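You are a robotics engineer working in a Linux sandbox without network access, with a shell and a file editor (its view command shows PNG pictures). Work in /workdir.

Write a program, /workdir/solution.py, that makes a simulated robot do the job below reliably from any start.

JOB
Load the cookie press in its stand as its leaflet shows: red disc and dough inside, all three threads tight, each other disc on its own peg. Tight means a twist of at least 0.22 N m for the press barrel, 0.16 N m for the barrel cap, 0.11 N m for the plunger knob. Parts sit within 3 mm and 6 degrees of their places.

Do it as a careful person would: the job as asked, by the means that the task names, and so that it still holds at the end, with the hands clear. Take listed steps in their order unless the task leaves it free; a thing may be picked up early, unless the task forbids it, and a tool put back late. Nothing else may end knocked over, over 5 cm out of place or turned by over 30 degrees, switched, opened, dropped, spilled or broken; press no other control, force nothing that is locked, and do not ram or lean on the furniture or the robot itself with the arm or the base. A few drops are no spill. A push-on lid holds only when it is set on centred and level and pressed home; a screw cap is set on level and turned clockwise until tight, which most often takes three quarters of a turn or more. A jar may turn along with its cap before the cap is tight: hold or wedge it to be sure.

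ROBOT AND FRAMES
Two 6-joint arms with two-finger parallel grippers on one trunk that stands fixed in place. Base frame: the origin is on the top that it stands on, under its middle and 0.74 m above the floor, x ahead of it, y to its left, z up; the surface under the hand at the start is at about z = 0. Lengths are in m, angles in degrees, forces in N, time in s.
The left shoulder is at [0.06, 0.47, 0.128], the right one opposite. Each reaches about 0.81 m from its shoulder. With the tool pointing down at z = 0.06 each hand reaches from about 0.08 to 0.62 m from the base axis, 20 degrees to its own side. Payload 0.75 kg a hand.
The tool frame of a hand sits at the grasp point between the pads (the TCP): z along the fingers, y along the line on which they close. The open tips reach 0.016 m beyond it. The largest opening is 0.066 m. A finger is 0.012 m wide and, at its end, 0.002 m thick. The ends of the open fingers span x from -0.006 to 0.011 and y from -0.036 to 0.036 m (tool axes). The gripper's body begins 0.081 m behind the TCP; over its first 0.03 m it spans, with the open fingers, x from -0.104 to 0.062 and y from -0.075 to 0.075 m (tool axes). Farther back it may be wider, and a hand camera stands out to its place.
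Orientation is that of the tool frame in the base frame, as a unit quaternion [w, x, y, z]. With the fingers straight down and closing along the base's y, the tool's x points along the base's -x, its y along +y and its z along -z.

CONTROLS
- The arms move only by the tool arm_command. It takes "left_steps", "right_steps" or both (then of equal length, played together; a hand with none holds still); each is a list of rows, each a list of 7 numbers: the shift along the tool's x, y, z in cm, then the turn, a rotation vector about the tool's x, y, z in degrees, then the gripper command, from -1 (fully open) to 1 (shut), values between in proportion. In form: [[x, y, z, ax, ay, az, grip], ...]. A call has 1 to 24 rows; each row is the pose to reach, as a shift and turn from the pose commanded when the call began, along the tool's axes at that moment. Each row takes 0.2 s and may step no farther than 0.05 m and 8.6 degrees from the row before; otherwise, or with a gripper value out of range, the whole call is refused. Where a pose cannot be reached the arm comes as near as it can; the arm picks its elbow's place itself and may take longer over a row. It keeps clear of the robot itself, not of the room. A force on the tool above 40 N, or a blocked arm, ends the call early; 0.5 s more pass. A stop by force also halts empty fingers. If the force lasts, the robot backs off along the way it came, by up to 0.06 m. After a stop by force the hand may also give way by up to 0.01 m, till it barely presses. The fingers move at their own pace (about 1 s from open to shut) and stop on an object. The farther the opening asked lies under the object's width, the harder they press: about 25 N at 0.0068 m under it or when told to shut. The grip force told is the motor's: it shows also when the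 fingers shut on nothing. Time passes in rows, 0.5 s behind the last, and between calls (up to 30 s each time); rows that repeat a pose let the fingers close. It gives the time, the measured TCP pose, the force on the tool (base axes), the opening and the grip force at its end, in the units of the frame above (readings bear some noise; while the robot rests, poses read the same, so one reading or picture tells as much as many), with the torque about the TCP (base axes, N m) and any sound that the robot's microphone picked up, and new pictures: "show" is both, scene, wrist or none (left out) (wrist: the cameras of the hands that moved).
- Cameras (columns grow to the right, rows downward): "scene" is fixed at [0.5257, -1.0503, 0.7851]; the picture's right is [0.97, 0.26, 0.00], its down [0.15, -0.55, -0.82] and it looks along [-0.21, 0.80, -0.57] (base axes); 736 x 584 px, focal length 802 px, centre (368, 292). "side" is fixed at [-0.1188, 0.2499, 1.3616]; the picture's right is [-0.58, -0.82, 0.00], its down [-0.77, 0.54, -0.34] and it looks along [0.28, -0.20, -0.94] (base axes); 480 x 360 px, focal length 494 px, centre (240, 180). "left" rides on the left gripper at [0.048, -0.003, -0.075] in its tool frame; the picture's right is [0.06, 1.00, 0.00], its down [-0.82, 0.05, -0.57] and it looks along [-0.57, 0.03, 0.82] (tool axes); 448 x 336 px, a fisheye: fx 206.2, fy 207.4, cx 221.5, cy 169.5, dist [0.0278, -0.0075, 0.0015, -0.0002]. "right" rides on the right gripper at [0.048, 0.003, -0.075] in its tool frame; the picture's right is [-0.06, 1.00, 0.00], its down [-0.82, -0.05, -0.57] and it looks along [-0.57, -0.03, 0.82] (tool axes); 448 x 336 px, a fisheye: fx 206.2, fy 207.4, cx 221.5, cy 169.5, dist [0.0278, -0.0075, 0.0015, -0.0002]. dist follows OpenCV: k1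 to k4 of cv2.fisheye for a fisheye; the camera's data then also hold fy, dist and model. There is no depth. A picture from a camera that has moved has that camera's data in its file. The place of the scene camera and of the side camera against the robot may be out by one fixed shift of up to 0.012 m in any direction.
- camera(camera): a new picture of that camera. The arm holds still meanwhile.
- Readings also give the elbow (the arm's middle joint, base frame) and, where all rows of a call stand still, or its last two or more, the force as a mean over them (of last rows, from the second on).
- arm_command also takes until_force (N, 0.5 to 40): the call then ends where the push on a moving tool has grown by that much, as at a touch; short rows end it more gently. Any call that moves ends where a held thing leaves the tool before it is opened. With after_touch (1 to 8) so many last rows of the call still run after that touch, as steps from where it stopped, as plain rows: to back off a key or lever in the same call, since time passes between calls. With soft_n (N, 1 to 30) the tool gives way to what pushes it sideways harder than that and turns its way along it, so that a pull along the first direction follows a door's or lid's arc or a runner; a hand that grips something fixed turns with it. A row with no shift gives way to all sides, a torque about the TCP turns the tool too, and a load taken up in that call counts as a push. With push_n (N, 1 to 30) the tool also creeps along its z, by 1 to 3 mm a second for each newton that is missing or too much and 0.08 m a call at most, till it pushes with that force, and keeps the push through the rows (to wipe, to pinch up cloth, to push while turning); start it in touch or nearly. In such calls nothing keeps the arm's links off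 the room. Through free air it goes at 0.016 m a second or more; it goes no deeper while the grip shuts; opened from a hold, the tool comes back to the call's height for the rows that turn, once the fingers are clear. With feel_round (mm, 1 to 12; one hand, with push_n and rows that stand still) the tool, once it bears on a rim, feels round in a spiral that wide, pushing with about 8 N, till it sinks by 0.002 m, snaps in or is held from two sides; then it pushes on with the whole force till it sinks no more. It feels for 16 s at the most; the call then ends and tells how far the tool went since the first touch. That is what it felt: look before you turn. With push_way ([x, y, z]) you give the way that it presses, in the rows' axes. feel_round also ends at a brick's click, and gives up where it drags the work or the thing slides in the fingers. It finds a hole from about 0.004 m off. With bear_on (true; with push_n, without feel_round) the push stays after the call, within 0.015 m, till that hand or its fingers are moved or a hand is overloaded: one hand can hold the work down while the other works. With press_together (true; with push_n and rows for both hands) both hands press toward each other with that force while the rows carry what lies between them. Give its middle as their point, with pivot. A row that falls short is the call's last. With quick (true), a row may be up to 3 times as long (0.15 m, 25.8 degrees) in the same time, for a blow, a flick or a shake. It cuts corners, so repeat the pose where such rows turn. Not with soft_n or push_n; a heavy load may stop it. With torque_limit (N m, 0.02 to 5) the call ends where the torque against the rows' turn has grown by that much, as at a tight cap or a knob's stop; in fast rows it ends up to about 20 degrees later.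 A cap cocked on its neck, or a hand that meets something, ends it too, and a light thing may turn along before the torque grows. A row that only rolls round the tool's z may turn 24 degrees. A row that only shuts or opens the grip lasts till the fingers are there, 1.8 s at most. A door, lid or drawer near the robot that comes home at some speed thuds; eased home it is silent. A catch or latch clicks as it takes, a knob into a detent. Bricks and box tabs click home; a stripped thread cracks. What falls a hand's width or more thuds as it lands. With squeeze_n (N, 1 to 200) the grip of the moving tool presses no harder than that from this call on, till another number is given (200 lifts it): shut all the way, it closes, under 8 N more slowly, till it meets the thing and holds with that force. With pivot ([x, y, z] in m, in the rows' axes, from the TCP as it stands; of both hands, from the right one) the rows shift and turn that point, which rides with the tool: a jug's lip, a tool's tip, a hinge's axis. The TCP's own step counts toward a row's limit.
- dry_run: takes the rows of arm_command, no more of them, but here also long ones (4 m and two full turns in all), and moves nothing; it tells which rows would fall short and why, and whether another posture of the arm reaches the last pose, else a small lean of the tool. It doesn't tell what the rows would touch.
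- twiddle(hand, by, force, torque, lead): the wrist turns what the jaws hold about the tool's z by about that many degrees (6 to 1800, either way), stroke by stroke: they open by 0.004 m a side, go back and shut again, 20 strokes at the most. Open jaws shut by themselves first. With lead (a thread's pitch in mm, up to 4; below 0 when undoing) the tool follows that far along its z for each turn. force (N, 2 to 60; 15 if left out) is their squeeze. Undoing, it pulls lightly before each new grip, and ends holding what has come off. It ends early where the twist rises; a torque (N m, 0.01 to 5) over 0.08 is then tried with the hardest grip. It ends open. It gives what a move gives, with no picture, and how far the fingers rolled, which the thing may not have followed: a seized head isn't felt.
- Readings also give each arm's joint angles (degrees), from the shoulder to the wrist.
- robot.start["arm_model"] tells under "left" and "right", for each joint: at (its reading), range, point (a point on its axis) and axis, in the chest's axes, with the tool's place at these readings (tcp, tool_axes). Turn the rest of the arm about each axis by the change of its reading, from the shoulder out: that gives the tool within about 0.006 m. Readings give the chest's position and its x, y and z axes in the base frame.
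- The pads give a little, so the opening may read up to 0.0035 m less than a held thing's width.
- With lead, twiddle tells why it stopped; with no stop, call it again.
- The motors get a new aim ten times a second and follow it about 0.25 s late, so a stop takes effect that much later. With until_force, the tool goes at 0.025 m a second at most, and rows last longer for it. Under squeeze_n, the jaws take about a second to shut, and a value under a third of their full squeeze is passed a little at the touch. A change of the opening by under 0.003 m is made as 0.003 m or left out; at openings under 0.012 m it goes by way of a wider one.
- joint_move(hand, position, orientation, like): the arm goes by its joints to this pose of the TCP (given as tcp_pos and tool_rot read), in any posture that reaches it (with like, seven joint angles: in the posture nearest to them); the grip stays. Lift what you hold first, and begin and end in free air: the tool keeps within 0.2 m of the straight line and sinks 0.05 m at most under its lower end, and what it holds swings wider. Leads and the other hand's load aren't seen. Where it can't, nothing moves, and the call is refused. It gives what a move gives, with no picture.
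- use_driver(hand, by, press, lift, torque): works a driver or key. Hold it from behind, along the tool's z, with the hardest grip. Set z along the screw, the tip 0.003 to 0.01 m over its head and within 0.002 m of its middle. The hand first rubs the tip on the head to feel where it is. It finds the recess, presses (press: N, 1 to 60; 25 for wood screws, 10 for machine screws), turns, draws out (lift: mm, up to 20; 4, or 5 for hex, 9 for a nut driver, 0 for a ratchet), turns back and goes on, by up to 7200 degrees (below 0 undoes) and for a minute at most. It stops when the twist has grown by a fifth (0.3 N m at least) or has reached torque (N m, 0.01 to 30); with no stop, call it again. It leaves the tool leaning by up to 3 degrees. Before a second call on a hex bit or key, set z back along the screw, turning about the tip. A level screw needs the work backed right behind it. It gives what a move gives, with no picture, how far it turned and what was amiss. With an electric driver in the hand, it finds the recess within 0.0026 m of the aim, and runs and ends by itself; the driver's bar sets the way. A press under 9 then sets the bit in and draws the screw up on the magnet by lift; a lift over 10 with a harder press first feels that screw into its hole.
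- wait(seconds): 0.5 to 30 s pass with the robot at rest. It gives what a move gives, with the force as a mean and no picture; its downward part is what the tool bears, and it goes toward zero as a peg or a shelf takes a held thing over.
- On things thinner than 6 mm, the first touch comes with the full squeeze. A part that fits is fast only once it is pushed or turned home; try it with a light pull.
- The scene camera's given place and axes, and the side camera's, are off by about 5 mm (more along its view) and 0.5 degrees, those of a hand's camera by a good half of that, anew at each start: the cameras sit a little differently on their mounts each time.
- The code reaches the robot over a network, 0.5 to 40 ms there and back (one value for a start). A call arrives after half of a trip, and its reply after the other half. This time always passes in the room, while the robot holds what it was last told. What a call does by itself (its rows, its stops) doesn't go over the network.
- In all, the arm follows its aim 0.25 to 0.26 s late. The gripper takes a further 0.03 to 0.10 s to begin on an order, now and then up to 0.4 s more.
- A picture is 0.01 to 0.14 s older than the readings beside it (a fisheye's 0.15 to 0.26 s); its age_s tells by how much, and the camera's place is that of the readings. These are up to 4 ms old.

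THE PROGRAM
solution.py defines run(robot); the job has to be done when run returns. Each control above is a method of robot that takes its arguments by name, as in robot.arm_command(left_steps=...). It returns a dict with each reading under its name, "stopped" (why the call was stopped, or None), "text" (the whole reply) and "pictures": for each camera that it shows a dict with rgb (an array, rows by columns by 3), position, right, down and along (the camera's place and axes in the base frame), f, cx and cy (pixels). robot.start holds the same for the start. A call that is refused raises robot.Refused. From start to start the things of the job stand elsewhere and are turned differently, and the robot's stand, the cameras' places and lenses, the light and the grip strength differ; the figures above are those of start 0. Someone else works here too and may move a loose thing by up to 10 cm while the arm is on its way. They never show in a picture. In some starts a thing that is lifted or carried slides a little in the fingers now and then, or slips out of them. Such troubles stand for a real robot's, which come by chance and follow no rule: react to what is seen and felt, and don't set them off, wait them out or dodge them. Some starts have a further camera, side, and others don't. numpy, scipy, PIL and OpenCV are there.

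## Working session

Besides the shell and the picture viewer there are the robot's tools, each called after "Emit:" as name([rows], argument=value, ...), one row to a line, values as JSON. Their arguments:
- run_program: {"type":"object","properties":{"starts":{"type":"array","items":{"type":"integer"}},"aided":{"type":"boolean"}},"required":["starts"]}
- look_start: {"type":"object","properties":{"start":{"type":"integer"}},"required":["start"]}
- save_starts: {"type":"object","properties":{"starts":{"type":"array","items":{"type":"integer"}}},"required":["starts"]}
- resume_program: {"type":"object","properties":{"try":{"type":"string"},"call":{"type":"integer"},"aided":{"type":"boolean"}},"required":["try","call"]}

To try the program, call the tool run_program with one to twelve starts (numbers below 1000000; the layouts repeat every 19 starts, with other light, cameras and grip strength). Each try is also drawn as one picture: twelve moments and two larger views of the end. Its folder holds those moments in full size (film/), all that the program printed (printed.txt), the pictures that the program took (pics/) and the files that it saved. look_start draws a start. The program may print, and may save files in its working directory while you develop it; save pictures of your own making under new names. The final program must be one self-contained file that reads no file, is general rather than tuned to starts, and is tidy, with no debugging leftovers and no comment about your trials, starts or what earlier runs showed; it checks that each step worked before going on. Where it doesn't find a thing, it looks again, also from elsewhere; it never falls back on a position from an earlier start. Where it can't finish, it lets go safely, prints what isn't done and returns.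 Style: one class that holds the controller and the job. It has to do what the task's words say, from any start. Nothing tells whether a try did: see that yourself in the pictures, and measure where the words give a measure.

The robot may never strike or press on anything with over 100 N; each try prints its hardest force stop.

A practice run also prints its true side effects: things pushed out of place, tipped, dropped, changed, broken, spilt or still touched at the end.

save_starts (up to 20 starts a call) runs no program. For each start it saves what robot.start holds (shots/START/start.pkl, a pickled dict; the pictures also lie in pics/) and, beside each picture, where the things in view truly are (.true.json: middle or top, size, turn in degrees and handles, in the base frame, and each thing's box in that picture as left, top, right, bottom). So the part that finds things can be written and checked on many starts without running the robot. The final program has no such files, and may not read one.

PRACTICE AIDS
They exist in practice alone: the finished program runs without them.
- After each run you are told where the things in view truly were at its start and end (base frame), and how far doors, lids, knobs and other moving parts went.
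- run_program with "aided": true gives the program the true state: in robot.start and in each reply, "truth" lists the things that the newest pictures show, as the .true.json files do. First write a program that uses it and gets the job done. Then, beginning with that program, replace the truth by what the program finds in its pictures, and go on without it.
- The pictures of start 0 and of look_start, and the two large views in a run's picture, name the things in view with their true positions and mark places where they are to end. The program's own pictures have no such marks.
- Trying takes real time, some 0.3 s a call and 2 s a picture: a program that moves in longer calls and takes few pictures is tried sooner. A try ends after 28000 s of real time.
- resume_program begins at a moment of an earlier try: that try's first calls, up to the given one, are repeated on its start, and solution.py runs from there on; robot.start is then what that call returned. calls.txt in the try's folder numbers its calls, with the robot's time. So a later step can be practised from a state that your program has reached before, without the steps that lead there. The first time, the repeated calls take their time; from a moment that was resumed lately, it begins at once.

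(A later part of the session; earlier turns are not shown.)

```bash
cd /workdir; python3 - <<'E'
import pickle, json, numpy as np
s=pickle.load(open('shots/0/start.pkl','rb'))
for k,v in s.items():
    if k=='pictures':
        for c,p in v.items(): print(c,{a:(b if a!='rgb' else b.shape) for a,b in p.items()})
    else: print(k,':',v)
for i in range(19):
    print('---',i, list(pickle.load(open(f'shots/{i}/start.pkl','rb'))['pictures']))
    T={}
    import glob
    for f in glob.glob(f'shots/{i}/pics/*.true.json'):
        for t in json.load(open(f))['things']: T[t['name']]=t
    for n in sorted(T):
        t=T[n]; print(f"{n:20s}",t['centre'],t['size'],t['yaw'],t['tilt'],t['foot_top_z'], {k:v for k,v in t.items() if k not in('name','centre','size','yaw','tilt','foot_top_z','box')} or '')
E
```

```text
stopped : None
text : t: 0.0
left_tcp_pos: [0.3357, 0.1064, 0.2191]
left_tool_rot: [-0.004, 0.003, 1.0, 0.006]
left_wrist_force: [-0.1, -0.3, 0.3]
left_wrist_torque: [0.04, -0.01, 0.03]
left_finger_gap: 0.066
left_gripper_force: 0.0
left_joint angles: [52.8, 20.6, 0.0, 63.5, 0.0, 96.8, 52.5]
left_elbow: [0.1571, 0.3419, 0.3881]
right_tcp_pos: [0.3274, -0.1311, 0.2556]
right_tool_rot: [-0.004, -0.003, 1.0, -0.006]
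right_wrist_force: [0.2, 0.0, -0.1]
right_wrist_torque: [0.02, 0.04, 0.01]
right_finger_gap: 0.066
right_gripper_force: 0.1
right_joint angles: [51.7, 16.0, 0.0, 63.5, 0.0, 101.5, 51.4]
right_elbow: [0.1472, -0.3599, 0.3999]
chest position: [0.0, -0.0, 0.1281]
chest axes: [[1.0, 0.0004, 0.0], [-0.0004, 1.0, 0.0], [0.0, 0.0, 1.0]]
t : 0.0
left_tcp_pos : [0.3357, 0.1064, 0.2191]
left_tool_rot : [-0.004, 0.003, 1.0, 0.006]
left_wrist_force : [-0.1, -0.3, 0.3]
left_wrist_torque : [0.04, -0.01, 0.03]
left_finger_gap : 0.066
left_gripper_force : 0.0
left_joint angles : [52.8, 20.6, 0.0, 63.5, 0.0, 96.8, 52.5]
left_elbow : [0.1571, 0.3419, 0.3881]
right_tcp_pos : [0.3274, -0.1311, 0.2556]
right_tool_rot : [-0.004, -0.003, 1.0, -0.006]
right_wrist_force : [0.2, 0.0, -0.1]
right_wrist_torque : [0.02, 0.04, 0.01]
right_finger_gap : 0.066
right_gripper_force : 0.1
right_joint angles : [51.7, 16.0, 0.0, 63.5, 0.0, 101.5, 51.4]
right_elbow : [0.1472, -0.3599, 0.3999]
chest position : [0.0, -0.0, 0.1281]
chest axes : [[1.0, 0.0004, 0.0], [-0.0004, 1.0, 0.0], [0.0, 0.0, 1.0]]
scene {'position': array([ 0.5257, -1.0503,  0.7851]), 'right': array([0.966 , 0.2584, 0.    ]), 'down': array([ 0.146 , -0.5459, -0.825 ]), 'along': array([-0.2132,  0.797 , -0.5651]), 'f': 802.3, 'cx': 368.0, 'cy': 292.0, 'age_s': 0.122, 'rgb': (584, 736, 3)}
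right {'position': array([ 0.2809, -0.1281,  0.3307]), 'right': array([ 0.0566,  0.9983, -0.0122]), 'down': array([ 0.8213, -0.0396,  0.5691]), 'along': array([ 0.5677, -0.0422, -0.8221]), 'f': 206.2, 'cx': 221.5, 'cy': 169.5, 'fy': 207.4, 'dist': array([ 0.0278, -0.0075,  0.0015, -0.0002]), 'model': 'fisheye', 'age_s': 0.205, 'rgb': (336, 448, 3)}
left {'position': array([0.289 , 0.1038, 0.2958]), 'right': array([-0.0528,  0.9985,  0.0131]), 'down': array([0.8215, 0.0359, 0.569 ]), 'along': array([ 0.5676,  0.0408, -0.8223]), 'f': 206.2, 'cx': 221.5, 'cy': 169.5, 'fy': 207.4, 'dist': array([ 0.0278, -0.0075,  0.0015, -0.0002]), 'model': 'fisheye', 'age_s': 0.229, 'rgb': (336, 448, 3)}
side {'position': array([-0.1188,  0.2499,  1.3616]), 'right': array([-0.5783, -0.8159,  0.    ]), 'down': array([-0.767 ,  0.5436, -0.341 ]), 'along': array([ 0.2782, -0.1972, -0.9401]), 'f': 494.5, 'cx': 240.0, 'cy': 180.0, 'age_s': 0.092, 'rgb': (360, 480, 3)}
arm_model : {'left': {'at': [52.84, 20.57, 0.0, 63.51, 0.01, 96.83, 52.45], 'range': [[-175.0, 175.0], [-104.0, 70.0], [0.0, 0.0], [2.0, 178.0], [-175.0, 175.0], [-105.0, 126.0], [-175.0, 175.0]], 'point': [[0.06, 0.47, -0.048], [0.06, 0.47, 0.0], [0.06, 0.47, 0.0], [0.1574, 0.3416, 0.26], [0.2775, 0.183, 0.2806], [0.3376, 0.1037, 0.2909], [0.3366, 0.1051, 0.1862]], 'axis': [[0.0, 0.0, -1.0], [0.7969, 0.6041, 0.0], [0.0, 0.0, 0.0], [0.7969, 0.6041, 0.0], [-0.6008, 0.7927, -0.1031], [0.7969, 0.6041, -0.0001], [0.0097, -0.0125, 0.9999]], 'slides': [False, False, False, False, False, False, False], 'tcp': [0.3358, 0.1063, 0.0912], 'tool_axes': [[-0.9999, 0.0059, 0.009], [0.006, 0.9999, 0.0125], [-0.0089, 0.0125, -0.9999]]}, 'right': {'at': [51.72, 15.96, 0.0, 63.46, 0.0, 101.45, 51.43], 'range': [[-175.0, 175.0], [-104.0, 70.0], [0.0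, 0.0], [2.0, 178.0], [-175.0, 175.0], [-105.0, 126.0], [-175.0, 175.0]], 'point': [[0.06, -0.47, -0.048], [0.06, -0.47, 0.0], [0.06, -0.47, 0.0], [0.1466, -0.3603, 0.2721], [0.2683, -0.206, 0.3088], [0.3292, -0.1288, 0.3272], [0.3283, -0.13, 0.2224]], 'axis': [[0.0, 0.0, 1.0], [-0.785, 0.6195, 0.0], [0.0, 0.0, 0.0], [-0.785, 0.6195, 0.0], [0.6089, 0.7717, 0.1836], [-0.785, 0.6195, 0.0], [-0.0094, -0.012, -0.9999]], 'slides': [False, False, False, False, False, False, False], 'tcp': [0.3274, -0.1312, 0.1275], 'tool_axes': [[-1.0, -0.0042, 0.0087], [-0.0043, 0.9999, -0.0119], [-0.0086, -0.012, -0.9999]]}}
--- 0 ['scene', 'right', 'left', 'side']
barrel cap           [0.26, 0.122, 0.009] [0.062, 0.062, 0.017] 176.0 0 [0.0, 0.017] 
blue disc            [0.234, -0.242, 0.016] [0.052, 0.052, 0.006] -112.0 0 [0.013, 0.019] 
chilled dough log    [0.257, 0.248, 0.034] [0.043, 0.043, 0.06] -75.0 0 [0.004, 0.064] 
green disc           [0.371, -0.297, 0.016] [0.052, 0.052, 0.006] -112.0 0 [0.013, 0.019] 
nose ring            [0.43, 0.34, 0.01] [0.062, 0.062, 0.02] -38.0 0 [0.0, 0.02] 
plunger knob         [0.39, 0.127, 0.016] [0.04, 0.04, 0.031] -73.0 0 [0.0, 0.031] 
press barrel         [0.481, 0.205, 0.026] [0.053, 0.053, 0.1] -3.0 90 [0.0, 0.053] 
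press leaflet        [0.634, -0.03, 0.133] [0.42, 0.193, 0.265] -90.0 0 [0.0, 0.265] 
press plunger        [0.138, 0.116, 0.045] [0.046, 0.046, 0.09] 68.0 0 [0.0, 0.09] 
press stand          [0.207, -0.053, 0.028] [0.23, 0.13, 0.055] 155.0 0 [0.0, 0.055] 
red disc             [0.302, -0.269, 0.016] [0.052, 0.052, 0.006] -112.0 0 [0.013, 0.019] 
ribbed drainer       [0.337, -0.283, 0.007] [0.068, 0.29, 0.013] -112.0 0 [0.0, 0.013] 
white saucer         [0.257, 0.248, 0.007] [0.1, 0.1, 0.013] -75.0 0 [0.0, 0.013] 
yellow disc          [0.44, -0.324, 0.016] [0.052, 0.052, 0.006] -112.0 0 [0.013, 0.019] 
--- 1 ['scene', 'right', 'left', 'side']
barrel cap           [0.248, 0.104, 0.009] [0.062, 0.062, 0.017] -51.0 0 [0.0, 0.017] 
blue disc            [0.233, -0.29, 0.016] [0.052, 0.052, 0.006] -97.0 0 [0.013, 0.019] 
chilled dough log    [0.228, 0.275, 0.034] [0.043, 0.043, 0.06] -99.0 0 [0.004, 0.064] 
green disc           [0.38, -0.308, 0.016] [0.052, 0.052, 0.006] -97.0 0 [0.013, 0.019] 
nose ring            [0.125, 0.127, 0.01] [0.062, 0.062, 0.02] -96.0 0 [0.0, 0.02] 
plunger knob         [0.489, -0.16, 0.016] [0.04, 0.04, 0.031] -69.0 0 [0.0, 0.031] 
press barrel         [0.449, 0.155, 0.026] [0.053, 0.053, 0.1] 11.0 90 [0.0, 0.053] 
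press leaflet        [0.634, -0.03, 0.133] [0.42, 0.193, 0.265] -90.0 0 [0.0, 0.265] 
press plunger        [0.484, -0.033, 0.045] [0.046, 0.046, 0.09] 63.0 0 [0.0, 0.09] 
press stand          [0.296, -0.085, 0.028] [0.23, 0.13, 0.055] -144.0 0 [0.0, 0.055] 
red disc             [0.306, -0.299, 0.016] [0.052, 0.052, 0.006] -97.0 0 [0.013, 0.019] 
ribbed drainer       [0.343, -0.304, 0.007] [0.068, 0.29, 0.013] -97.0 0 [0.0, 0.013] 
sugar bee            [0.253, -0.58, 0.038] [0.028, 0.016, 0.047] 0.0 0 [0.015, 0.062] 
white saucer         [0.228, 0.275, 0.007] [0.1, 0.1, 0.013] -99.0 0 [0.0, 0.013] 
yellow disc          [0.453, -0.318, 0.016] [0.052, 0.052, 0.006] -97.0 0 [0.013, 0.019] 
--- 2 ['scene', 'right', 'left', 'side']
barrel cap           [0.168, 0.118, 0.009] [0.062, 0.062, 0.017] 169.0 0 [0.0, 0.017] 
blue disc            [0.245, -0.319, 0.016] [0.052, 0.052, 0.006] -77.0 0 [0.013, 0.019] 
cake pillar          [0.357, -0.53, 0.05] [0.022, 0.022, 0.086] -90.0 0 [0.007, 0.093] 
chilled dough log    [0.275, 0.29, 0.034] [0.043, 0.043, 0.06] -90.0 0 [0.004, 0.064] 
green disc           [0.389, -0.286, 0.016] [0.052, 0.052, 0.006] -77.0 0 [0.013, 0.019] 
nose ring            [0.168, -0.015, 0.01] [0.062, 0.062, 0.02] -60.0 0 [0.0, 0.02] 
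plunger knob         [0.391, 0.309, 0.016] [0.04, 0.04, 0.031] 86.0 0 [0.0, 0.031] 
press barrel         [0.283, 0.188, 0.026] [0.053, 0.053, 0.1] 43.0 90 [0.0, 0.053] 
press leaflet        [0.634, 0.02, 0.133] [0.42, 0.193, 0.265] -90.0 0 [0.0, 0.265] 
press plunger        [0.22, 0.41, 0.045] [0.046, 0.046, 0.09] 17.0 0 [0.0, 0.09] 
press stand          [0.312, 0.003, 0.028] [0.23, 0.13, 0.055] -91.0 0 [0.0, 0.055] 
red disc             [0.317, -0.303, 0.016] [0.052, 0.052, 0.006] -77.0 0 [0.013, 0.019] 
ribbed drainer       [0.353, -0.295, 0.007] [0.068, 0.29, 0.013] -77.0 0 [0.0, 0.013] 
sugar bee            [0.305, -0.53, 0.038] [0.028, 0.016, 0.047] 0.0 0 [0.015, 0.062] 
white saucer         [0.275, 0.29, 0.007] [0.1, 0.1, 0.013] -90.0 0 [0.0, 0.013] 
yellow disc          [0.461, -0.27, 0.016] [0.052, 0.052, 0.006] -77.0 0 [0.013, 0.019] 
--- 3 ['scene', 'right', 'left', 'side']
barrel cap           [0.339, 0.345, 0.009] [0.062, 0.062, 0.017] 74.0 0 [0.0, 0.017] 
blue disc            [0.202, -0.26, 0.016] [0.052, 0.052, 0.006] -97.0 0 [0.013, 0.019] 
cake pillar          [0.357, -0.53, 0.05] [0.022, 0.022, 0.086] -90.0 0 [0.007, 0.093] 
chilled dough log    [0.212, 0.29, 0.034] [0.043, 0.043, 0.06] -88.0 0 [0.004, 0.064] 
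green disc           [0.349, -0.278, 0.016] [0.052, 0.052, 0.006] -97.0 0 [0.013, 0.019] 
nose ring            [0.159, 0.016, 0.01] [0.062, 0.062, 0.02] 44.0 0 [0.0, 0.02] 
plunger knob         [0.43, -0.022, 0.016] [0.04, 0.04, 0.031] 68.0 0 [0.0, 0.031] 
press barrel         [0.479, 0.101, 0.026] [0.053, 0.053, 0.1] -125.0 90 [0.0, 0.053] 
press leaflet        [0.634, 0.02, 0.133] [0.42, 0.193, 0.265] -90.0 0 [0.0, 0.265] 
press plunger        [0.37, 0.175, 0.045] [0.046, 0.046, 0.09] 158.0 0 [0.0, 0.09] 
press stand          [0.303, -0.02, 0.028] [0.23, 0.13, 0.055] -92.0 0 [0.0, 0.055] 
red disc             [0.276, -0.269, 0.016] [0.052, 0.052, 0.006] -97.0 0 [0.013, 0.019] 
ribbed drainer       [0.312, -0.274, 0.007] [0.068, 0.29, 0.013] -97.0 0 [0.0, 0.013] 
sugar bee            [0.305, -0.53, 0.038] [0.028, 0.016, 0.047] 0.0 0 [0.015, 0.062] 
white saucer         [0.212, 0.29, 0.007] [0.1, 0.1, 0.013] -88.0 0 [0.0, 0.013] 
yellow disc          [0.423, -0.287, 0.016] [0.052, 0.052, 0.006] -97.0 0 [0.013, 0.019] 
--- 4 ['scene', 'right', 'left', 'side']
barrel cap           [0.292, 0.252, 0.009] [0.062, 0.062, 0.017] 76.0 0 [0.0, 0.017] 
blue disc            [0.226, -0.264, 0.016] [0.052, 0.052, 0.006] -82.0 0 [0.013, 0.019] 
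chilled dough log    [0.298, 0.379, 0.034] [0.043, 0.043, 0.06] -55.0 0 [0.004, 0.064] 
green disc           [0.372, -0.244, 0.016] [0.052, 0.052, 0.006] -82.0 0 [0.013, 0.019] 
nose ring            [0.139, 0.027, 0.01] [0.062, 0.062, 0.02] -38.0 0 [0.0, 0.02] 
plunger knob         [0.108, 0.221, 0.016] [0.04, 0.04, 0.031] -19.0 0 [0.0, 0.031] 
press barrel         [0.465, 0.359, 0.026] [0.053, 0.053, 0.1] 113.0 90 [0.0, 0.053] 
press leaflet        [0.604, 0.065, 0.133] [0.42, 0.193, 0.265] -87.0 0 [0.0, 0.265] 
press plunger        [0.428, -0.031, 0.045] [0.046, 0.046, 0.09] 177.0 0 [0.0, 0.09] 
press stand          [0.31, 0.03, 0.028] [0.23, 0.13, 0.055] -90.0 0 [0.0, 0.055] 
red disc             [0.299, -0.254, 0.016] [0.052, 0.052, 0.006] -82.0 0 [0.013, 0.019] 
ribbed drainer       [0.336, -0.249, 0.007] [0.068, 0.29, 0.013] -82.0 0 [0.0, 0.013] 
white saucer         [0.298, 0.379, 0.007] [0.1, 0.1, 0.013] -55.0 0 [0.0, 0.013] 
yellow disc          [0.446, -0.234, 0.016] [0.052, 0.052, 0.006] -82.0 0 [0.013, 0.019] 
--- 5 ['scene', 'right', 'left', 'side']
barrel cap           [0.438, -0.09, 0.009] [0.062, 0.062, 0.017] -146.0 0 [0.0, 0.017] 
blue disc            [0.212, -0.289, 0.016] [0.052, 0.052, 0.006] -89.0 0 [0.013, 0.019] 
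cake pillar          [0.357, -0.53, 0.05] [0.022, 0.022, 0.086] -90.0 0 [0.007, 0.093] 
chilled dough log    [0.232, 0.307, 0.034] [0.043, 0.043, 0.06] -70.0 0 [0.004, 0.064] 
green disc           [0.36, -0.286, 0.016] [0.052, 0.052, 0.006] -89.0 0 [0.013, 0.019] 
nose ring            [0.449, 0.263, 0.01] [0.062, 0.062, 0.02] -160.0 0 [0.0, 0.02] 
plunger knob         [0.428, 0.092, 0.016] [0.04, 0.04, 0.031] 14.0 0 [0.0, 0.031] 
press barrel         [0.127, 0.042, 0.026] [0.053, 0.053, 0.1] -98.0 90 [0.0, 0.053] 
press leaflet        [0.612, 0.063, 0.133] [0.42, 0.193, 0.265] -89.0 0 [0.0, 0.265] 
press plunger        [0.367, 0.381, 0.045] [0.046, 0.046, 0.09] -3.0 0 [0.0, 0.09] 
press stand          [0.297, -0.053, 0.028] [0.23, 0.13, 0.055] -95.0 0 [0.0, 0.055] 
red disc             [0.286, -0.287, 0.016] [0.052, 0.052, 0.006] -89.0 0 [0.013, 0.019] 
ribbed drainer       [0.323, -0.287, 0.007] [0.068, 0.29, 0.013] -89.0 0 [0.0, 0.013] 
sugar bee            [0.305, -0.53, 0.038] [0.028, 0.016, 0.047] 0.0 0 [0.015, 0.062] 
white saucer         [0.232, 0.307, 0.007] [0.1, 0.1, 0.013] -70.0 0 [0.0, 0.013] 
yellow disc          [0.434, -0.284, 0.016] [0.052, 0.052, 0.006] -89.0 0 [0.013, 0.019] 
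--- 6 ['scene', 'right', 'left', 'side']
barrel cap           [0.381, 0.114, 0.009] [0.062, 0.062, 0.017] -34.0 0 [0.0, 0.017] 
blue disc            [0.088, -0.23, 0.016] [0.052, 0.052, 0.006] -97.0 0 [0.013, 0.019] 
chilled dough log    [0.241, 0.235, 0.034] [0.043, 0.043, 0.06] -85.0 0 [0.004, 0.064] 
green disc           [0.235, -0.248, 0.016] [0.052, 0.052, 0.006] -97.0 0 [0.013, 0.019] 
nose ring            [0.04, 0.137, 0.01] [0.062, 0.062, 0.02] 18.0 0 [0.0, 0.02] 
plunger knob         [0.113, -0.035, 0.016] [0.04, 0.04, 0.031] -75.0 0 [0.0, 0.031] 
press barrel         [0.222, 0.378, 0.026] [0.053, 0.053, 0.1] -125.0 90 [0.0, 0.053] 
press leaflet        [0.576, -0.017, 0.133] [0.42, 0.193, 0.265] -90.0 0 [0.0, 0.265] 
press plunger        [0.418, 0.242, 0.045] [0.046, 0.046, 0.09] -28.0 0 [0.0, 0.09] 
press stand          [0.321, -0.058, 0.028] [0.23, 0.13, 0.055] 16.0 0 [0.0, 0.055] 
red disc             [0.161, -0.239, 0.016] [0.052, 0.052, 0.006] -97.0 0 [0.013, 0.019] 
ribbed drainer       [0.198, -0.243, 0.007] [0.068, 0.29, 0.013] -97.0 0 [0.0, 0.013] 
white saucer         [0.241, 0.235, 0.007] [0.1, 0.1, 0.013] -85.0 0 [0.0, 0.013] 
yellow disc          [0.308, -0.256, 0.016] [0.052, 0.052, 0.006] -97.0 0 [0.013, 0.019] 
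--- 7 ['scene', 'right', 'left', 'side']
barrel cap           [0.457, 0.16, 0.009] [0.062, 0.062, 0.017] 68.0 0 [0.0, 0.017] 
blue disc            [0.236, -0.232, 0.016] [0.052, 0.052, 0.006] -84.0 0 [0.013, 0.019] 
cake pillar          [0.357, -0.53, 0.05] [0.022, 0.022, 0.086] -90.0 0 [0.007, 0.093] 
chilled dough log    [0.249, 0.329, 0.034] [0.043, 0.043, 0.06] -88.0 0 [0.004, 0.064] 
green disc           [0.384, -0.216, 0.016] [0.052, 0.052, 0.006] -84.0 0 [0.013, 0.019] 
nose ring            [0.271, 0.182, 0.01] [0.062, 0.062, 0.02] -169.0 0 [0.0, 0.02] 
plunger knob         [0.4, -0.107, 0.016] [0.04, 0.04, 0.031] -96.0 0 [0.0, 0.031] 
press barrel         [0.137, -0.009, 0.026] [0.053, 0.053, 0.1] -109.0 90 [0.0, 0.053] 
press leaflet        [0.618, 0.013, 0.133] [0.42, 0.193, 0.265] -89.0 0 [0.0, 0.265] 
press plunger        [0.485, 0.273, 0.045] [0.046, 0.046, 0.09] -108.0 0 [0.0, 0.09] 
press stand          [0.373, 0.019, 0.028] [0.23, 0.13, 0.055] -170.0 0 [0.0, 0.055] 
red disc             [0.31, -0.224, 0.016] [0.052, 0.052, 0.006] -84.0 0 [0.013, 0.019] 
ribbed drainer       [0.347, -0.22, 0.007] [0.068, 0.29, 0.013] -84.0 0 [0.0, 0.013] 
sugar bee            [0.305, -0.53, 0.038] [0.028, 0.016, 0.047] 0.0 0 [0.015, 0.062] 
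white saucer         [0.249, 0.329, 0.007] [0.1, 0.1, 0.013] -88.0 0 [0.0, 0.013] 
yellow disc          [0.457, -0.207, 0.016] [0.052, 0.052, 0.006] -84.0 0 [0.013, 0.019] 
--- 8 ['scene', 'right', 'left', 'side']
< truncated lines 175-176 >
... 0.006] -87.0 0 [0.013, 0.019] 
cake pillar          [0.357, -0.53, 0.05] [0.022, 0.022, 0.086] -90.0 0 [0.007, 0.093] 
chilled dough log    [0.282, 0.306, 0.034] [0.043, 0.043, 0.06] -88.0 0 [0.004, 0.064] 
green disc           [0.353, -0.245, 0.016] [0.052, 0.052, 0.006] -87.0 0 [0.013, 0.019] 
nose ring            [0.457, 0.223, 0.01] [0.062, 0.062, 0.02] -145.0 0 [0.0, 0.02] 
plunger knob         [0.132, 0.119, 0.016] [0.04, 0.04, 0.031] -107.0 0 [0.0, 0.031] 
press barrel         [0.207, 0.002, 0.026] [0.053, 0.053, 0.1] 57.0 90 [0.0, 0.053] 
press leaflet        [0.634, 0.02, 0.133] [0.42, 0.193, 0.265] -90.0 0 [0.0, 0.265] 
press plunger        [0.341, 0.054, 0.045] [0.046, 0.046, 0.09] -178.0 0 [0.0, 0.09] 
press stand          [0.392, -0.106, 0.028] [0.23, 0.13, 0.055] 175.0 0 [0.0, 0.055] 
red disc             [0.279, -0.249, 0.016] [0.052, 0.052, 0.006] -87.0 0 [0.013, 0.019] 
ribbed drainer       [0.316, -0.247, 0.007] [0.068, 0.29, 0.013] -87.0 0 [0.0, 0.013] 
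sugar bee            [0.305, -0.53, 0.038] [0.028, 0.016, 0.047] 0.0 0 [0.015, 0.062] 
white saucer         [0.282, 0.306, 0.007] [0.1, 0.1, 0.013] -88.0 0 [0.0, 0.013] 
yellow disc          [0.427, -0.24, 0.016] [0.052, 0.052, 0.006] -87.0 0 [0.013, 0.019] 
--- 9 ['scene', 'right', 'left', 'side']
barrel cap           [0.53, 0.239, 0.009] [0.062, 0.062, 0.017] -85.0 0 [0.0, 0.017] 
blue disc            [0.246, -0.367, 0.016] [0.052, 0.052, 0.006] -79.0 0 [0.013, 0.019] 
chilled dough log    [0.394, 0.237, 0.034] [0.043, 0.043, 0.06] -84.0 0 [0.004, 0.064] 
green disc           [0.391, -0.338, 0.016] [0.052, 0.052, 0.006] -79.0 0 [0.013, 0.019] 
nose ring            [0.163, -0.12, 0.01] [0.062, 0.062, 0.02] -177.0 0 [0.0, 0.02] 
plunger knob         [0.44, -0.025, 0.016] [0.04, 0.04, 0.031] -101.0 0 [0.0, 0.031] 
press barrel         [0.126, 0.003, 0.026] [0.053, 0.053, 0.1] 122.0 90 [0.0, 0.053] 
press leaflet        [0.634, -0.03, 0.133] [0.42, 0.193, 0.265] -90.0 0 [0.0, 0.265] 
press plunger        [0.496, 0.046, 0.045] [0.046, 0.046, 0.09] -8.0 0 [0.0, 0.09] 
press stand          [0.308, -0.083, 0.028] [0.23, 0.13, 0.055] -95.0 0 [0.0, 0.055] 
red disc             [0.319, -0.353, 0.016] [0.052, 0.052, 0.006] -79.0 0 [0.013, 0.019] 
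ribbed drainer       [0.355, -0.345, 0.007] [0.068, 0.29, 0.013] -79.0 0 [0.0, 0.013] 
sugar bee            [0.253, -0.58, 0.038] [0.028, 0.016, 0.047] 0.0 0 [0.015, 0.062] 
white saucer         [0.394, 0.237, 0.007] [0.1, 0.1, 0.013] -84.0 0 [0.0, 0.013] 
yellow disc          [0.464, -0.324, 0.016] [0.052, 0.052, 0.006] -79.0 0 [0.013, 0.019] 
--- 10 ['scene', 'right', 'left', 'side']
barrel cap           [0.361, -0.078, 0.009] [0.062, 0.062, 0.017] -6.0 0 [0.0, 0.017] 
blue disc            [0.115, -0.25, 0.016] [0.052, 0.052, 0.006] -100.0 0 [0.013, 0.019] 
chilled dough log    [0.2, 0.245, 0.034] [0.043, 0.043, 0.06] -106.0 0 [0.004, 0.064] 
green disc           [0.26, -0.277, 0.016] [0.052, 0.052, 0.006] -100.0 0 [0.013, 0.019] 
nose ring            [0.151, 0.126, 0.01] [0.062, 0.062, 0.02] 83.0 0 [0.0, 0.02] 
plunger knob         [0.365, 0.133, 0.016] [0.04, 0.04, 0.031] -128.0 0 [0.0, 0.031] 
press barrel         [0.393, 0.234, 0.026] [0.053, 0.053, 0.1] -15.0 90 [0.0, 0.053] 
press leaflet        [0.584, -0.03, 0.133] [0.42, 0.193, 0.265] -90.0 0 [0.0, 0.265] 
press plunger        [0.3, -0.167, 0.045] [0.046, 0.046, 0.09] 164.0 0 [0.0, 0.09] 
press stand          [0.167, -0.076, 0.028] [0.23, 0.13, 0.055] -93.0 0 [0.0, 0.055] 
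red disc             [0.188, -0.263, 0.016] [0.052, 0.052, 0.006] -100.0 0 [0.013, 0.019] 
ribbed drainer       [0.224, -0.27, 0.007] [0.068, 0.29, 0.013] -100.0 0 [0.0, 0.013] 
white saucer         [0.2, 0.245, 0.007] [0.1, 0.1, 0.013] -106.0 0 [0.0, 0.013] 
yellow disc          [0.333, -0.29, 0.016] [0.052, 0.052, 0.006] -100.0 0 [0.013, 0.019] 
--- 11 ['scene', 'right', 'left', 'side']
barrel cap           [0.446, 0.101, 0.009] [0.062, 0.062, 0.017] -70.0 0 [0.0, 0.017] 
blue disc            [0.331, -0.27, 0.016] [0.052, 0.052, 0.006] -86.0 0 [0.013, 0.019] 
cake pillar          [0.357, -0.585, 0.05] [0.022, 0.022, 0.086] -90.0 0 [0.007, 0.093] 
chilled dough log    [0.177, 0.259, 0.034] [0.043, 0.043, 0.06] -91.0 0 [0.004, 0.064] 
green disc           [0.479, -0.259, 0.016] [0.052, 0.052, 0.006] -86.0 0 [0.013, 0.019] 
nose ring            [0.11, 0.094, 0.01] [0.062, 0.062, 0.02] 129.0 0 [0.0, 0.02] 
plunger knob         [0.443, -0.114, 0.016] [0.04, 0.04, 0.031] 74.0 0 [0.0, 0.031] 
press barrel         [0.58, 0.308, 0.026] [0.053, 0.053, 0.1] -4.0 90 [0.0, 0.053] 
press plunger        [0.417, 0.217, 0.045] [0.046, 0.046, 0.09] -175.0 0 [0.0, 0.09] 
press stand          [0.291, -0.025, 0.028] [0.23, 0.13, 0.055] -90.0 0 [0.0, 0.055] 
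red disc             [0.405, -0.265, 0.016] [0.052, 0.052, 0.006] -86.0 0 [0.013, 0.019] 
sugar bee            [0.305, -0.585, 0.038] [0.028, 0.016, 0.047] 0.0 0 [0.015, 0.062] 
yellow disc          [0.553, -0.254, 0.016] [0.052, 0.052, 0.006] -86.0 0 [0.013, 0.019] 
--- 12 ['scene', 'right', 'left', 'side']
barrel cap           [0.295, 0.17, 0.009] [0.062, 0.062, 0.017] 104.0 0 [0.0, 0.017] 
blue disc            [0.193, -0.282, 0.016] [0.052, 0.052, 0.006] -92.0 0 [0.013, 0.019] 
cake pillar          [0.357, -0.53, 0.05] [0.022, 0.022, 0.086] -90.0 0 [0.007, 0.093] 
chilled dough log    [0.331, 0.341, 0.034] [0.043, 0.043, 0.06] -61.0 0 [0.004, 0.064] 
green disc           [0.341, -0.286, 0.016] [0.052, 0.052, 0.006] -92.0 0 [0.013, 0.019] 
nose ring            [0.207, 0.136, 0.01] [0.062, 0.062, 0.02] 82.0 0 [0.0, 0.02] 
plunger knob         [0.459, 0.299, 0.016] [0.04, 0.04, 0.031] 31.0 0 [0.0, 0.031] 
press barrel         [0.433, 0.136, 0.026] [0.053, 0.053, 0.1] -3.0 90 [0.0, 0.053] 
press leaflet        [0.634, 0.02, 0.133] [0.42, 0.193, 0.265] -90.0 0 [0.0, 0.265] 
press plunger        [0.469, -0.084, 0.045] [0.046, 0.046, 0.09] 41.0 0 [0.0, 0.09] 
press stand          [0.254, -0.075, 0.028] [0.23, 0.13, 0.055] 151.0 0 [0.0, 0.055] 
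red disc             [0.267, -0.284, 0.016] [0.052, 0.052, 0.006] -92.0 0 [0.013, 0.019] 
ribbed drainer       [0.304, -0.285, 0.007] [0.068, 0.29, 0.013] -92.0 0 [0.0, 0.013] 
sugar bee            [0.305, -0.53, 0.038] [0.028, 0.016, 0.047] 0.0 0 [0.015, 0.062] 
white saucer         [0.331, 0.341, 0.007] [0.1, 0.1, 0.013] -61.0 0 [0.0, 0.013] 
yellow disc          [0.414, -0.289, 0.016] [0.052, 0.052, 0.006] -92.0 0 [0.013, 0.019] 
--- 13 ['scene', 'right', 'left', 'side']
barrel cap           [0.261, 0.293, 0.009] [0.062, 0.062, 0.017] 171.0 0 [0.0, 0.017] 
blue disc            [0.234, -0.275, 0.016] [0.052, 0.052, 0.006] -67.0 0 [0.013, 0.019] 
cake pillar          [0.357, -0.53, 0.05] [0.022, 0.022, 0.086] -90.0 0 [0.007, 0.093] 
chilled dough log    [0.289, 0.189, 0.034] [0.043, 0.043, 0.06] -88.0 0 [0.004, 0.064] 
green disc           [0.371, -0.219, 0.016] [0.052, 0.052, 0.006] -67.0 0 [0.013, 0.019] 
nose ring            [0.406, 0.095, 0.01] [0.062, 0.062, 0.02] -21.0 0 [0.0, 0.02] 
plunger knob         [0.269, 0.085, 0.016] [0.04, 0.04, 0.031] 110.0 0 [0.0, 0.031] 
press barrel         [0.459, 0.343, 0.026] [0.053, 0.053, 0.1] 53.0 90 [0.0, 0.053] 
press leaflet        [0.626, 0.059, 0.133] [0.42, 0.193, 0.265] -91.0 0 [0.0, 0.265] 
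press plunger        [0.448, -0.029, 0.045] [0.046, 0.046, 0.09] -17.0 0 [0.0, 0.09] 
press stand          [0.241, -0.046, 0.028] [0.23, 0.13, 0.055] 9.0 0 [0.0, 0.055] 
red disc             [0.302, -0.247, 0.016] [0.052, 0.052, 0.006] -67.0 0 [0.013, 0.019] 
ribbed drainer       [0.336, -0.233, 0.007] [0.068, 0.29, 0.013] -67.0 0 [0.0, 0.013] 
sugar bee            [0.305, -0.53, 0.038] [0.028, 0.016, 0.047] 0.0 0 [0.015, 0.062] 
white saucer         [0.289, 0.189, 0.007] [0.1, 0.1, 0.013] -88.0 0 [0.0, 0.013] 
yellow disc          [0.439, -0.19, 0.016] [0.052, 0.052, 0.006] -67.0 0 [0.013, 0.019] 
--- 14 ['scene', 'right', 'left', 'side']
barrel cap           [0.391, -0.033, 0.009] [0.062, 0.062, 0.017] 92.0 0 [0.0, 0.017] 
blue disc            [0.235, -0.277, 0.016] [0.052, 0.052, 0.006] -88.0 0 [0.013, 0.019] 
cake pillar          [0.357, -0.53, 0.05] [0.022, 0.022, 0.086] -90.0 0 [0.007, 0.093] 
chilled dough log    [0.314, 0.242, 0.034] [0.043, 0.043, 0.06] -87.0 0 [0.004, 0.064] 
green disc           [0.383, -0.271, 0.016] [0.052, 0.052, 0.006] -88.0 0 [0.013, 0.019] 
nose ring            [0.14, 0.145, 0.01] [0.062, 0.062, 0.02] 114.0 0 [0.0, 0.02] 
plunger knob         [0.465, -0.121, 0.016] [0.04, 0.04, 0.031] -58.0 0 [0.0, 0.031] 
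press barrel         [0.388, 0.06, 0.026] [0.053, 0.053, 0.1] 10.0 90 [0.0, 0.053] 
press leaflet        [0.612, 0.11, 0.133] [0.42, 0.193, 0.265] -88.0 0 [0.0, 0.265] 
press plunger        [0.437, 0.222, 0.045] [0.046, 0.046, 0.09] -118.0 0 [0.0, 0.09] 
press stand          [0.192, -0.065, 0.028] [0.23, 0.13, 0.055] -65.0 0 [0.0, 0.055] 
red disc             [0.309, -0.274, 0.016] [0.052, 0.052, 0.006] -88.0 0 [0.013, 0.019] 
ribbed drainer       [0.346, -0.272, 0.007] [0.068, 0.29, 0.013] -88.0 0 [0.0, 0.013] 
sugar bee            [0.305, -0.53, 0.038] [0.028, 0.016, 0.047] 0.0 0 [0.015, 0.062] 
white saucer         [0.314, 0.242, 0.007] [0.1, 0.1, 0.013] -87.0 0 [0.0, 0.013] 
yellow disc          [0.457, -0.268, 0.016] [0.052, 0.052, 0.006] -88.0 0 [0.013, 0.019] 
--- 15 ['scene', 'right', 'left', 'side']
barrel cap           [0.388, 0.33, 0.009] [0.062, 0.062, 0.017] 131.0 0 [0.0, 0.017] 
blue disc            [0.02, -0.279, 0.016] [0.052, 0.052, 0.006] -104.0 0 [0.013, 0.019] 
cake pillar          [0.257, -0.635, 0.05] [0.022, 0.022, 0.086] -90.0 0 [0.007, 0.093] 
chilled dough log    [0.116, 0.228, 0.034] [0.043, 0.043, 0.06] -88.0 0 [0.004, 0.064] 
green disc           [0.163, -0.314, 0.016] [0.052, 0.052, 0.006] -104.0 0 [0.013, 0.019] 
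honeycomb plate      [0.36, -0.635, 0.037] [0.154, 0.154, 0.073] -90.0 0 [0.0, 0.073] 
nose ring            [0.335, -0.163, 0.01] [0.062, 0.062, 0.02] -145.0 0 [0.0, 0.02] 
plunger knob         [0.096, -0.068, 0.016] [0.04, 0.04, 0.031] -101.0 0 [0.0, 0.031] 
press barrel         [0.251, 0.124, 0.026] [0.053, 0.053, 0.1] 123.0 90 [0.0, 0.053] 
press leaflet        [0.534, -0.03, 0.133] [0.42, 0.193, 0.265] -90.0 0 [0.0, 0.265] 
press plunger        [0.068, 0.101, 0.045] [0.046, 0.046, 0.09] -39.0 0 [0.0, 0.09] 
press stand          [0.206, -0.07, 0.028] [0.23, 0.13, 0.055] -90.0 0 [0.0, 0.055] 
red disc             [0.091, -0.297, 0.016] [0.052, 0.052, 0.006] -104.0 0 [0.013, 0.019] 
sugar bee            [0.205, -0.58, 0.038] [0.028, 0.016, 0.047] 0.0 0 [0.015, 0.062] 
yellow disc          [0.235, -0.332, 0.016] [0.052, 0.052, 0.006] -104.0 0 [0.013, 0.019] 
--- 16 ['scene', 'right', 'left', 'side']
barrel cap           [0.391, 0.117, 0.009] [0.062, 0.062, 0.017] 7.0 0 [0.0, 0.017] 
blue disc            [0.124, -0.266, 0.016] [0.052, 0.052, 0.006] -94.0 0 [0.013, 0.019] 
cake pillar          [0.307, -0.53, 0.05] [0.022, 0.022, 0.086] -90.0 0 [0.007, 0.093] 
chilled dough log    [0.243, 0.25, 0.034] [0.043, 0.043, 0.06] -110.0 0 [0.004, 0.064] 
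green disc           [0.272, -0.277, 0.016] [0.052, 0.052, 0.006] -94.0 0 [0.013, 0.019] 
nose ring            [0.162, 0.102, 0.01] [0.062, 0.062, 0.02] 164.0 0 [0.0, 0.02] 
plunger knob         [0.383, -0.092, 0.016] [0.04, 0.04, 0.031] 169.0 0 [0.0, 0.031] 
press barrel         [0.095, 0.29, 0.026] [0.053, 0.053, 0.1] -85.0 90 [0.0, 0.053] 
press leaflet        [0.572, -0.017, 0.133] [0.42, 0.193, 0.265] -91.0 0 [0.0, 0.265] 
press plunger        [0.378, 0.404, 0.045] [0.046, 0.046, 0.09] -1.0 0 [0.0, 0.09] 
press stand          [0.21, -0.078, 0.028] [0.23, 0.13, 0.055] 27.0 0 [0.0, 0.055] 
red disc             [0.198, -0.271, 0.016] [0.052, 0.052, 0.006] -94.0 0 [0.013, 0.019] 
ribbed drainer       [0.235, -0.274, 0.007] [0.068, 0.29, 0.013] -94.0 0 [0.0, 0.013] 
sugar bee            [0.255, -0.53, 0.038] [0.028, 0.016, 0.047] 0.0 0 [0.015, 0.062] 
white saucer         [0.243, 0.25, 0.007] [0.1, 0.1, 0.013] -110.0 0 [0.0, 0.013] 
yellow disc          [0.345, -0.282, 0.016] [0.052, 0.052, 0.006] -94.0 0 [0.013, 0.019] 
--- 17 ['scene', 'right', 'left', 'side']
barrel cap           [0.495, 0.309, 0.009] [0.062, 0.062, 0.017] -143.0 0 [0.0, 0.017] 
blue disc            [0.174, -0.288, 0.016] [0.052, 0.052, 0.006] -81.0 0 [0.013, 0.019] 
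cake pillar          [0.357, -0.53, 0.05] [0.022, 0.022, 0.086] -90.0 0 [0.007, 0.093] 
chilled dough log    [0.303, 0.274, 0.034] [0.043, 0.043, 0.06] -106.0 0 [0.004, 0.064] 
green disc           [0.32, -0.265, 0.016] [0.052, 0.052, 0.006] -81.0 0 [0.013, 0.019] 
nose ring            [0.454, 0.093, 0.01] [0.062, 0.062, 0.02] 52.0 0 [0.0, 0.02] 
plunger knob         [0.133, -0.049, 0.016] [0.04, 0.04, 0.031] 169.0 0 [0.0, 0.031] 
press barrel         [0.171, 0.101, 0.026] [0.053, 0.053, 0.1] 41.0 90 [0.0, 0.053] 
press leaflet        [0.623, -0.035, 0.133] [0.42, 0.193, 0.265] -90.0 0 [0.0, 0.265] 
press plunger        [0.449, -0.115, 0.045] [0.046, 0.046, 0.09] 23.0 0 [0.0, 0.09] 
press stand          [0.31, -0.02, 0.028] [0.23, 0.13, 0.055] -90.0 0 [0.0, 0.055] 
red disc             [0.247, -0.276, 0.016] [0.052, 0.052, 0.006] -81.0 0 [0.013, 0.019] 
ribbed drainer       [0.283, -0.271, 0.007] [0.068, 0.29, 0.013] -81.0 0 [0.0, 0.013] 
sugar bee            [0.305, -0.53, 0.038] [0.028, 0.016, 0.047] 0.0 0 [0.015, 0.062] 
white saucer         [0.303, 0.274, 0.007] [0.1, 0.1, 0.013] -106.0 0 [0.0, 0.013] 
yellow disc          [0.393, -0.253, 0.016] [0.052, 0.052, 0.006] -81.0 0 [0.013, 0.019] 
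--- 18 ['scene', 'right', 'left', 'side']
barrel cap           [0.397, -0.047, 0.009] [0.062, 0.062, 0.017] -37.0 0 [0.0, 0.017] 
blue disc            [0.152, -0.216, 0.016] [0.052, 0.052, 0.006] -87.0 0 [0.013, 0.019] 
cake pillar          [0.307, -0.48, 0.05] [0.022, 0.022, 0.086] -90.0 0 [0.007, 0.093] 
chilled dough log    [0.207, 0.379, 0.034] [0.043, 0.043, 0.06] -84.0 0 [0.004, 0.064] 
green disc           [0.3, -0.209, 0.016] [0.052, 0.052, 0.006] -87.0 0 [0.013, 0.019] 
nose ring            [0.12, 0.03, 0.01] [0.062, 0.062, 0.02] 37.0 0 [0.0, 0.02] 
plunger knob         [0.083, -0.057, 0.016] [0.04, 0.04, 0.031] 102.0 0 [0.0, 0.031] 
press barrel         [0.045, 0.183, 0.026] [0.053, 0.053, 0.1] 121.0 90 [0.0, 0.053] 
press leaflet        [0.584, 0.07, 0.133] [0.42, 0.193, 0.265] -90.0 0 [0.0, 0.265] 
press plunger        [0.373, 0.065, 0.045] [0.046, 0.046, 0.09] 7.0 0 [0.0, 0.09] 
press stand          [0.259, 0.034, 0.028] [0.23, 0.13, 0.055] -93.0 0 [0.0, 0.055] 
red disc             [0.226, -0.212, 0.016] [0.052, 0.052, 0.006] -87.0 0 [0.013, 0.019] 
ribbed drainer       [0.263, -0.21, 0.007] [0.068, 0.29, 0.013] -87.0 0 [0.0, 0.013] 
sugar bee            [0.255, -0.48, 0.038] [0.028, 0.016, 0.047] 0.0 0 [0.015, 0.062] 
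white saucer         [0.207, 0.379, 0.007] [0.1, 0.1, 0.013] -84.0 0 [0.0, 0.013] 
yellow disc          [0.374, -0.205, 0.016] [0.052, 0.052, 0.006] -87.0 0 [0.013, 0.019] 
```

```bash
cd /workdir; mkdir -p v; python3 - <<'E'
from PIL import Image
ims=[Image.open(f'shots/{i}/pics/000_scene.png') for i in (1,2,5,6,11,15)]
W=Image.new('RGB',(736*3,584*2))
for k,im in enumerate(ims): W.paste(im,(k%3*736,k//3*584))
W.save('v/m.png')
im=Image.open('shots/0/pics/000_side.png').crop((60,0,270,150)).resize((1260,900),Image.LANCZOS); im.save('v/l.png')
E
```

```text
(no output)
```

View /workdir/v/m.png

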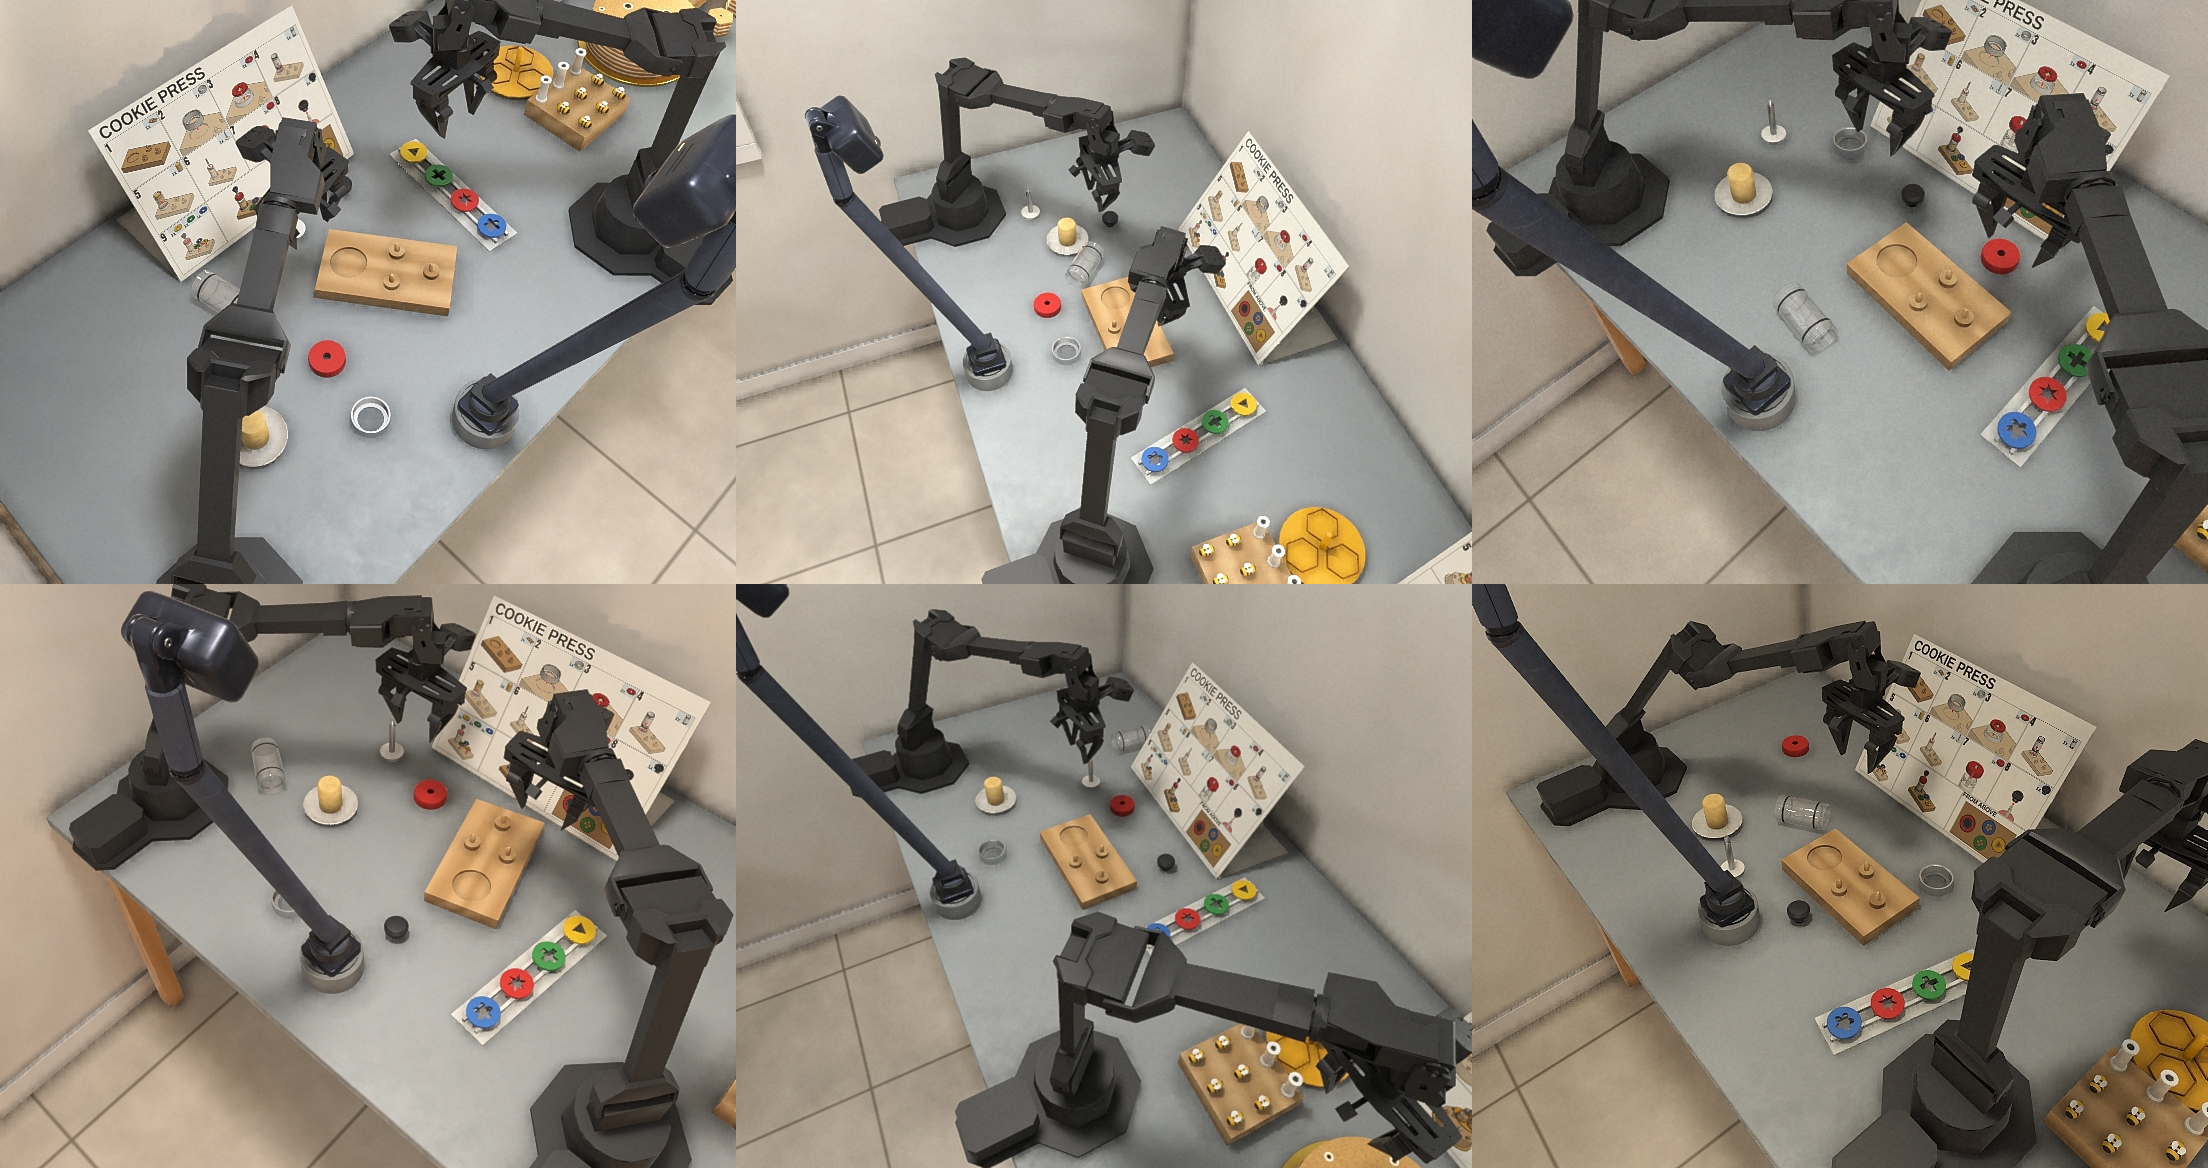

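```bash
cd /workdir; cat > solution.py <<'E'
import numpy as np, time, pickle
from scipy.spatial.transform import Rotation as Rot
def qR(q): return Rot.from_quat([q[1],q[2],q[3],q[0]]).as_matrix()
def Rq(R):
    q=Rot.from_matrix(R).as_quat(); return [float(q[3]),float(q[0]),float(q[1]),float(q[2])]
DOWN=np.diag([-1.,1,-1])
def ori(yaw=0,pitch=0):
    return Rot.from_euler('z',yaw,degrees=True).as_matrix()@Rot.from_euler('y',-pitch,degrees=True).as_matrix()@DOWN
class C:
    def __init__(s,robot):
        s.r=robot; s.o=robot.start
        s.cmd={h:(np.array(s.o[h+'_tcp_pos']),qR(s.o[h+'_tool_rot'])) for h in('left','right')}
        s.g={'left':-1,'right':-1}
    def move(s,h,p,R,**k):
        p=np.array(p,float)
        while True:
            p0,R0=s.cmd[h]
            d=R0.T@(p-p0); rv=Rot.from_matrix(R0.T@R).as_rotvec(degrees=True)
            n=int(max(1,np.ceil(np.linalg.norm(d)/0.03),np.ceil(np.linalg.norm(rv)/8)))
            m=min(n,24)
            rows=[[*(d*100*i/n),*(rv*i/n),s.g[h]] for i in range(1,m+1)]
            s.o=s.r.arm_command(**{h+'_steps':[[float(x) for x in r] for r in rows]},**(k if m==n else {}))
            s.cmd[h]=(p0+R0@d*m/n,R0@Rot.from_rotvec(rv*m/n,degrees=True).as_matrix())
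            if m==n: break
        e=np.array(s.o[h+'_tcp_pos'])-p
        print(h,np.round(p,3),'err',np.round(e*1000,1),np.round(Rot.from_matrix(qR(s.o[h+'_tool_rot'])@R.T).as_rotvec(degrees=True),1),s.o[h+'_wrist_force'],s.o['stopped'],s.o['t'])
        return s.o
def run(robot):
    c=C(robot)
    print([k for k in dir(robot) if not k.startswith('_')])
    print(robot.start.get('truth'))
    c.move('right',[0.3,-0.35,0.25],ori(0))
    for y in (0.11,-0.03):
        for x,z in ((0.50,0.22),(0.46,0.16)):
            o=c.move('left',[x,y,z],ori(0,25),show='wrist')
    print(o['text']); print(o.keys())
    c.move('left',[0.3,0.25,0.25],ori(0))
    for y in (-0.09,-0.18):
        for x,z in ((0.50,0.22),(0.46,0.16),(0.46,0.09)):
            o=c.move('right',[x,y,z],ori(0,25),show='wrist')
    c.move('right',[0.3,-0.35,0.25],ori(0))
    print(robot.camera(camera='scene')['text'])
    robot.camera(camera='side')
E
```

```text
(no output)
```

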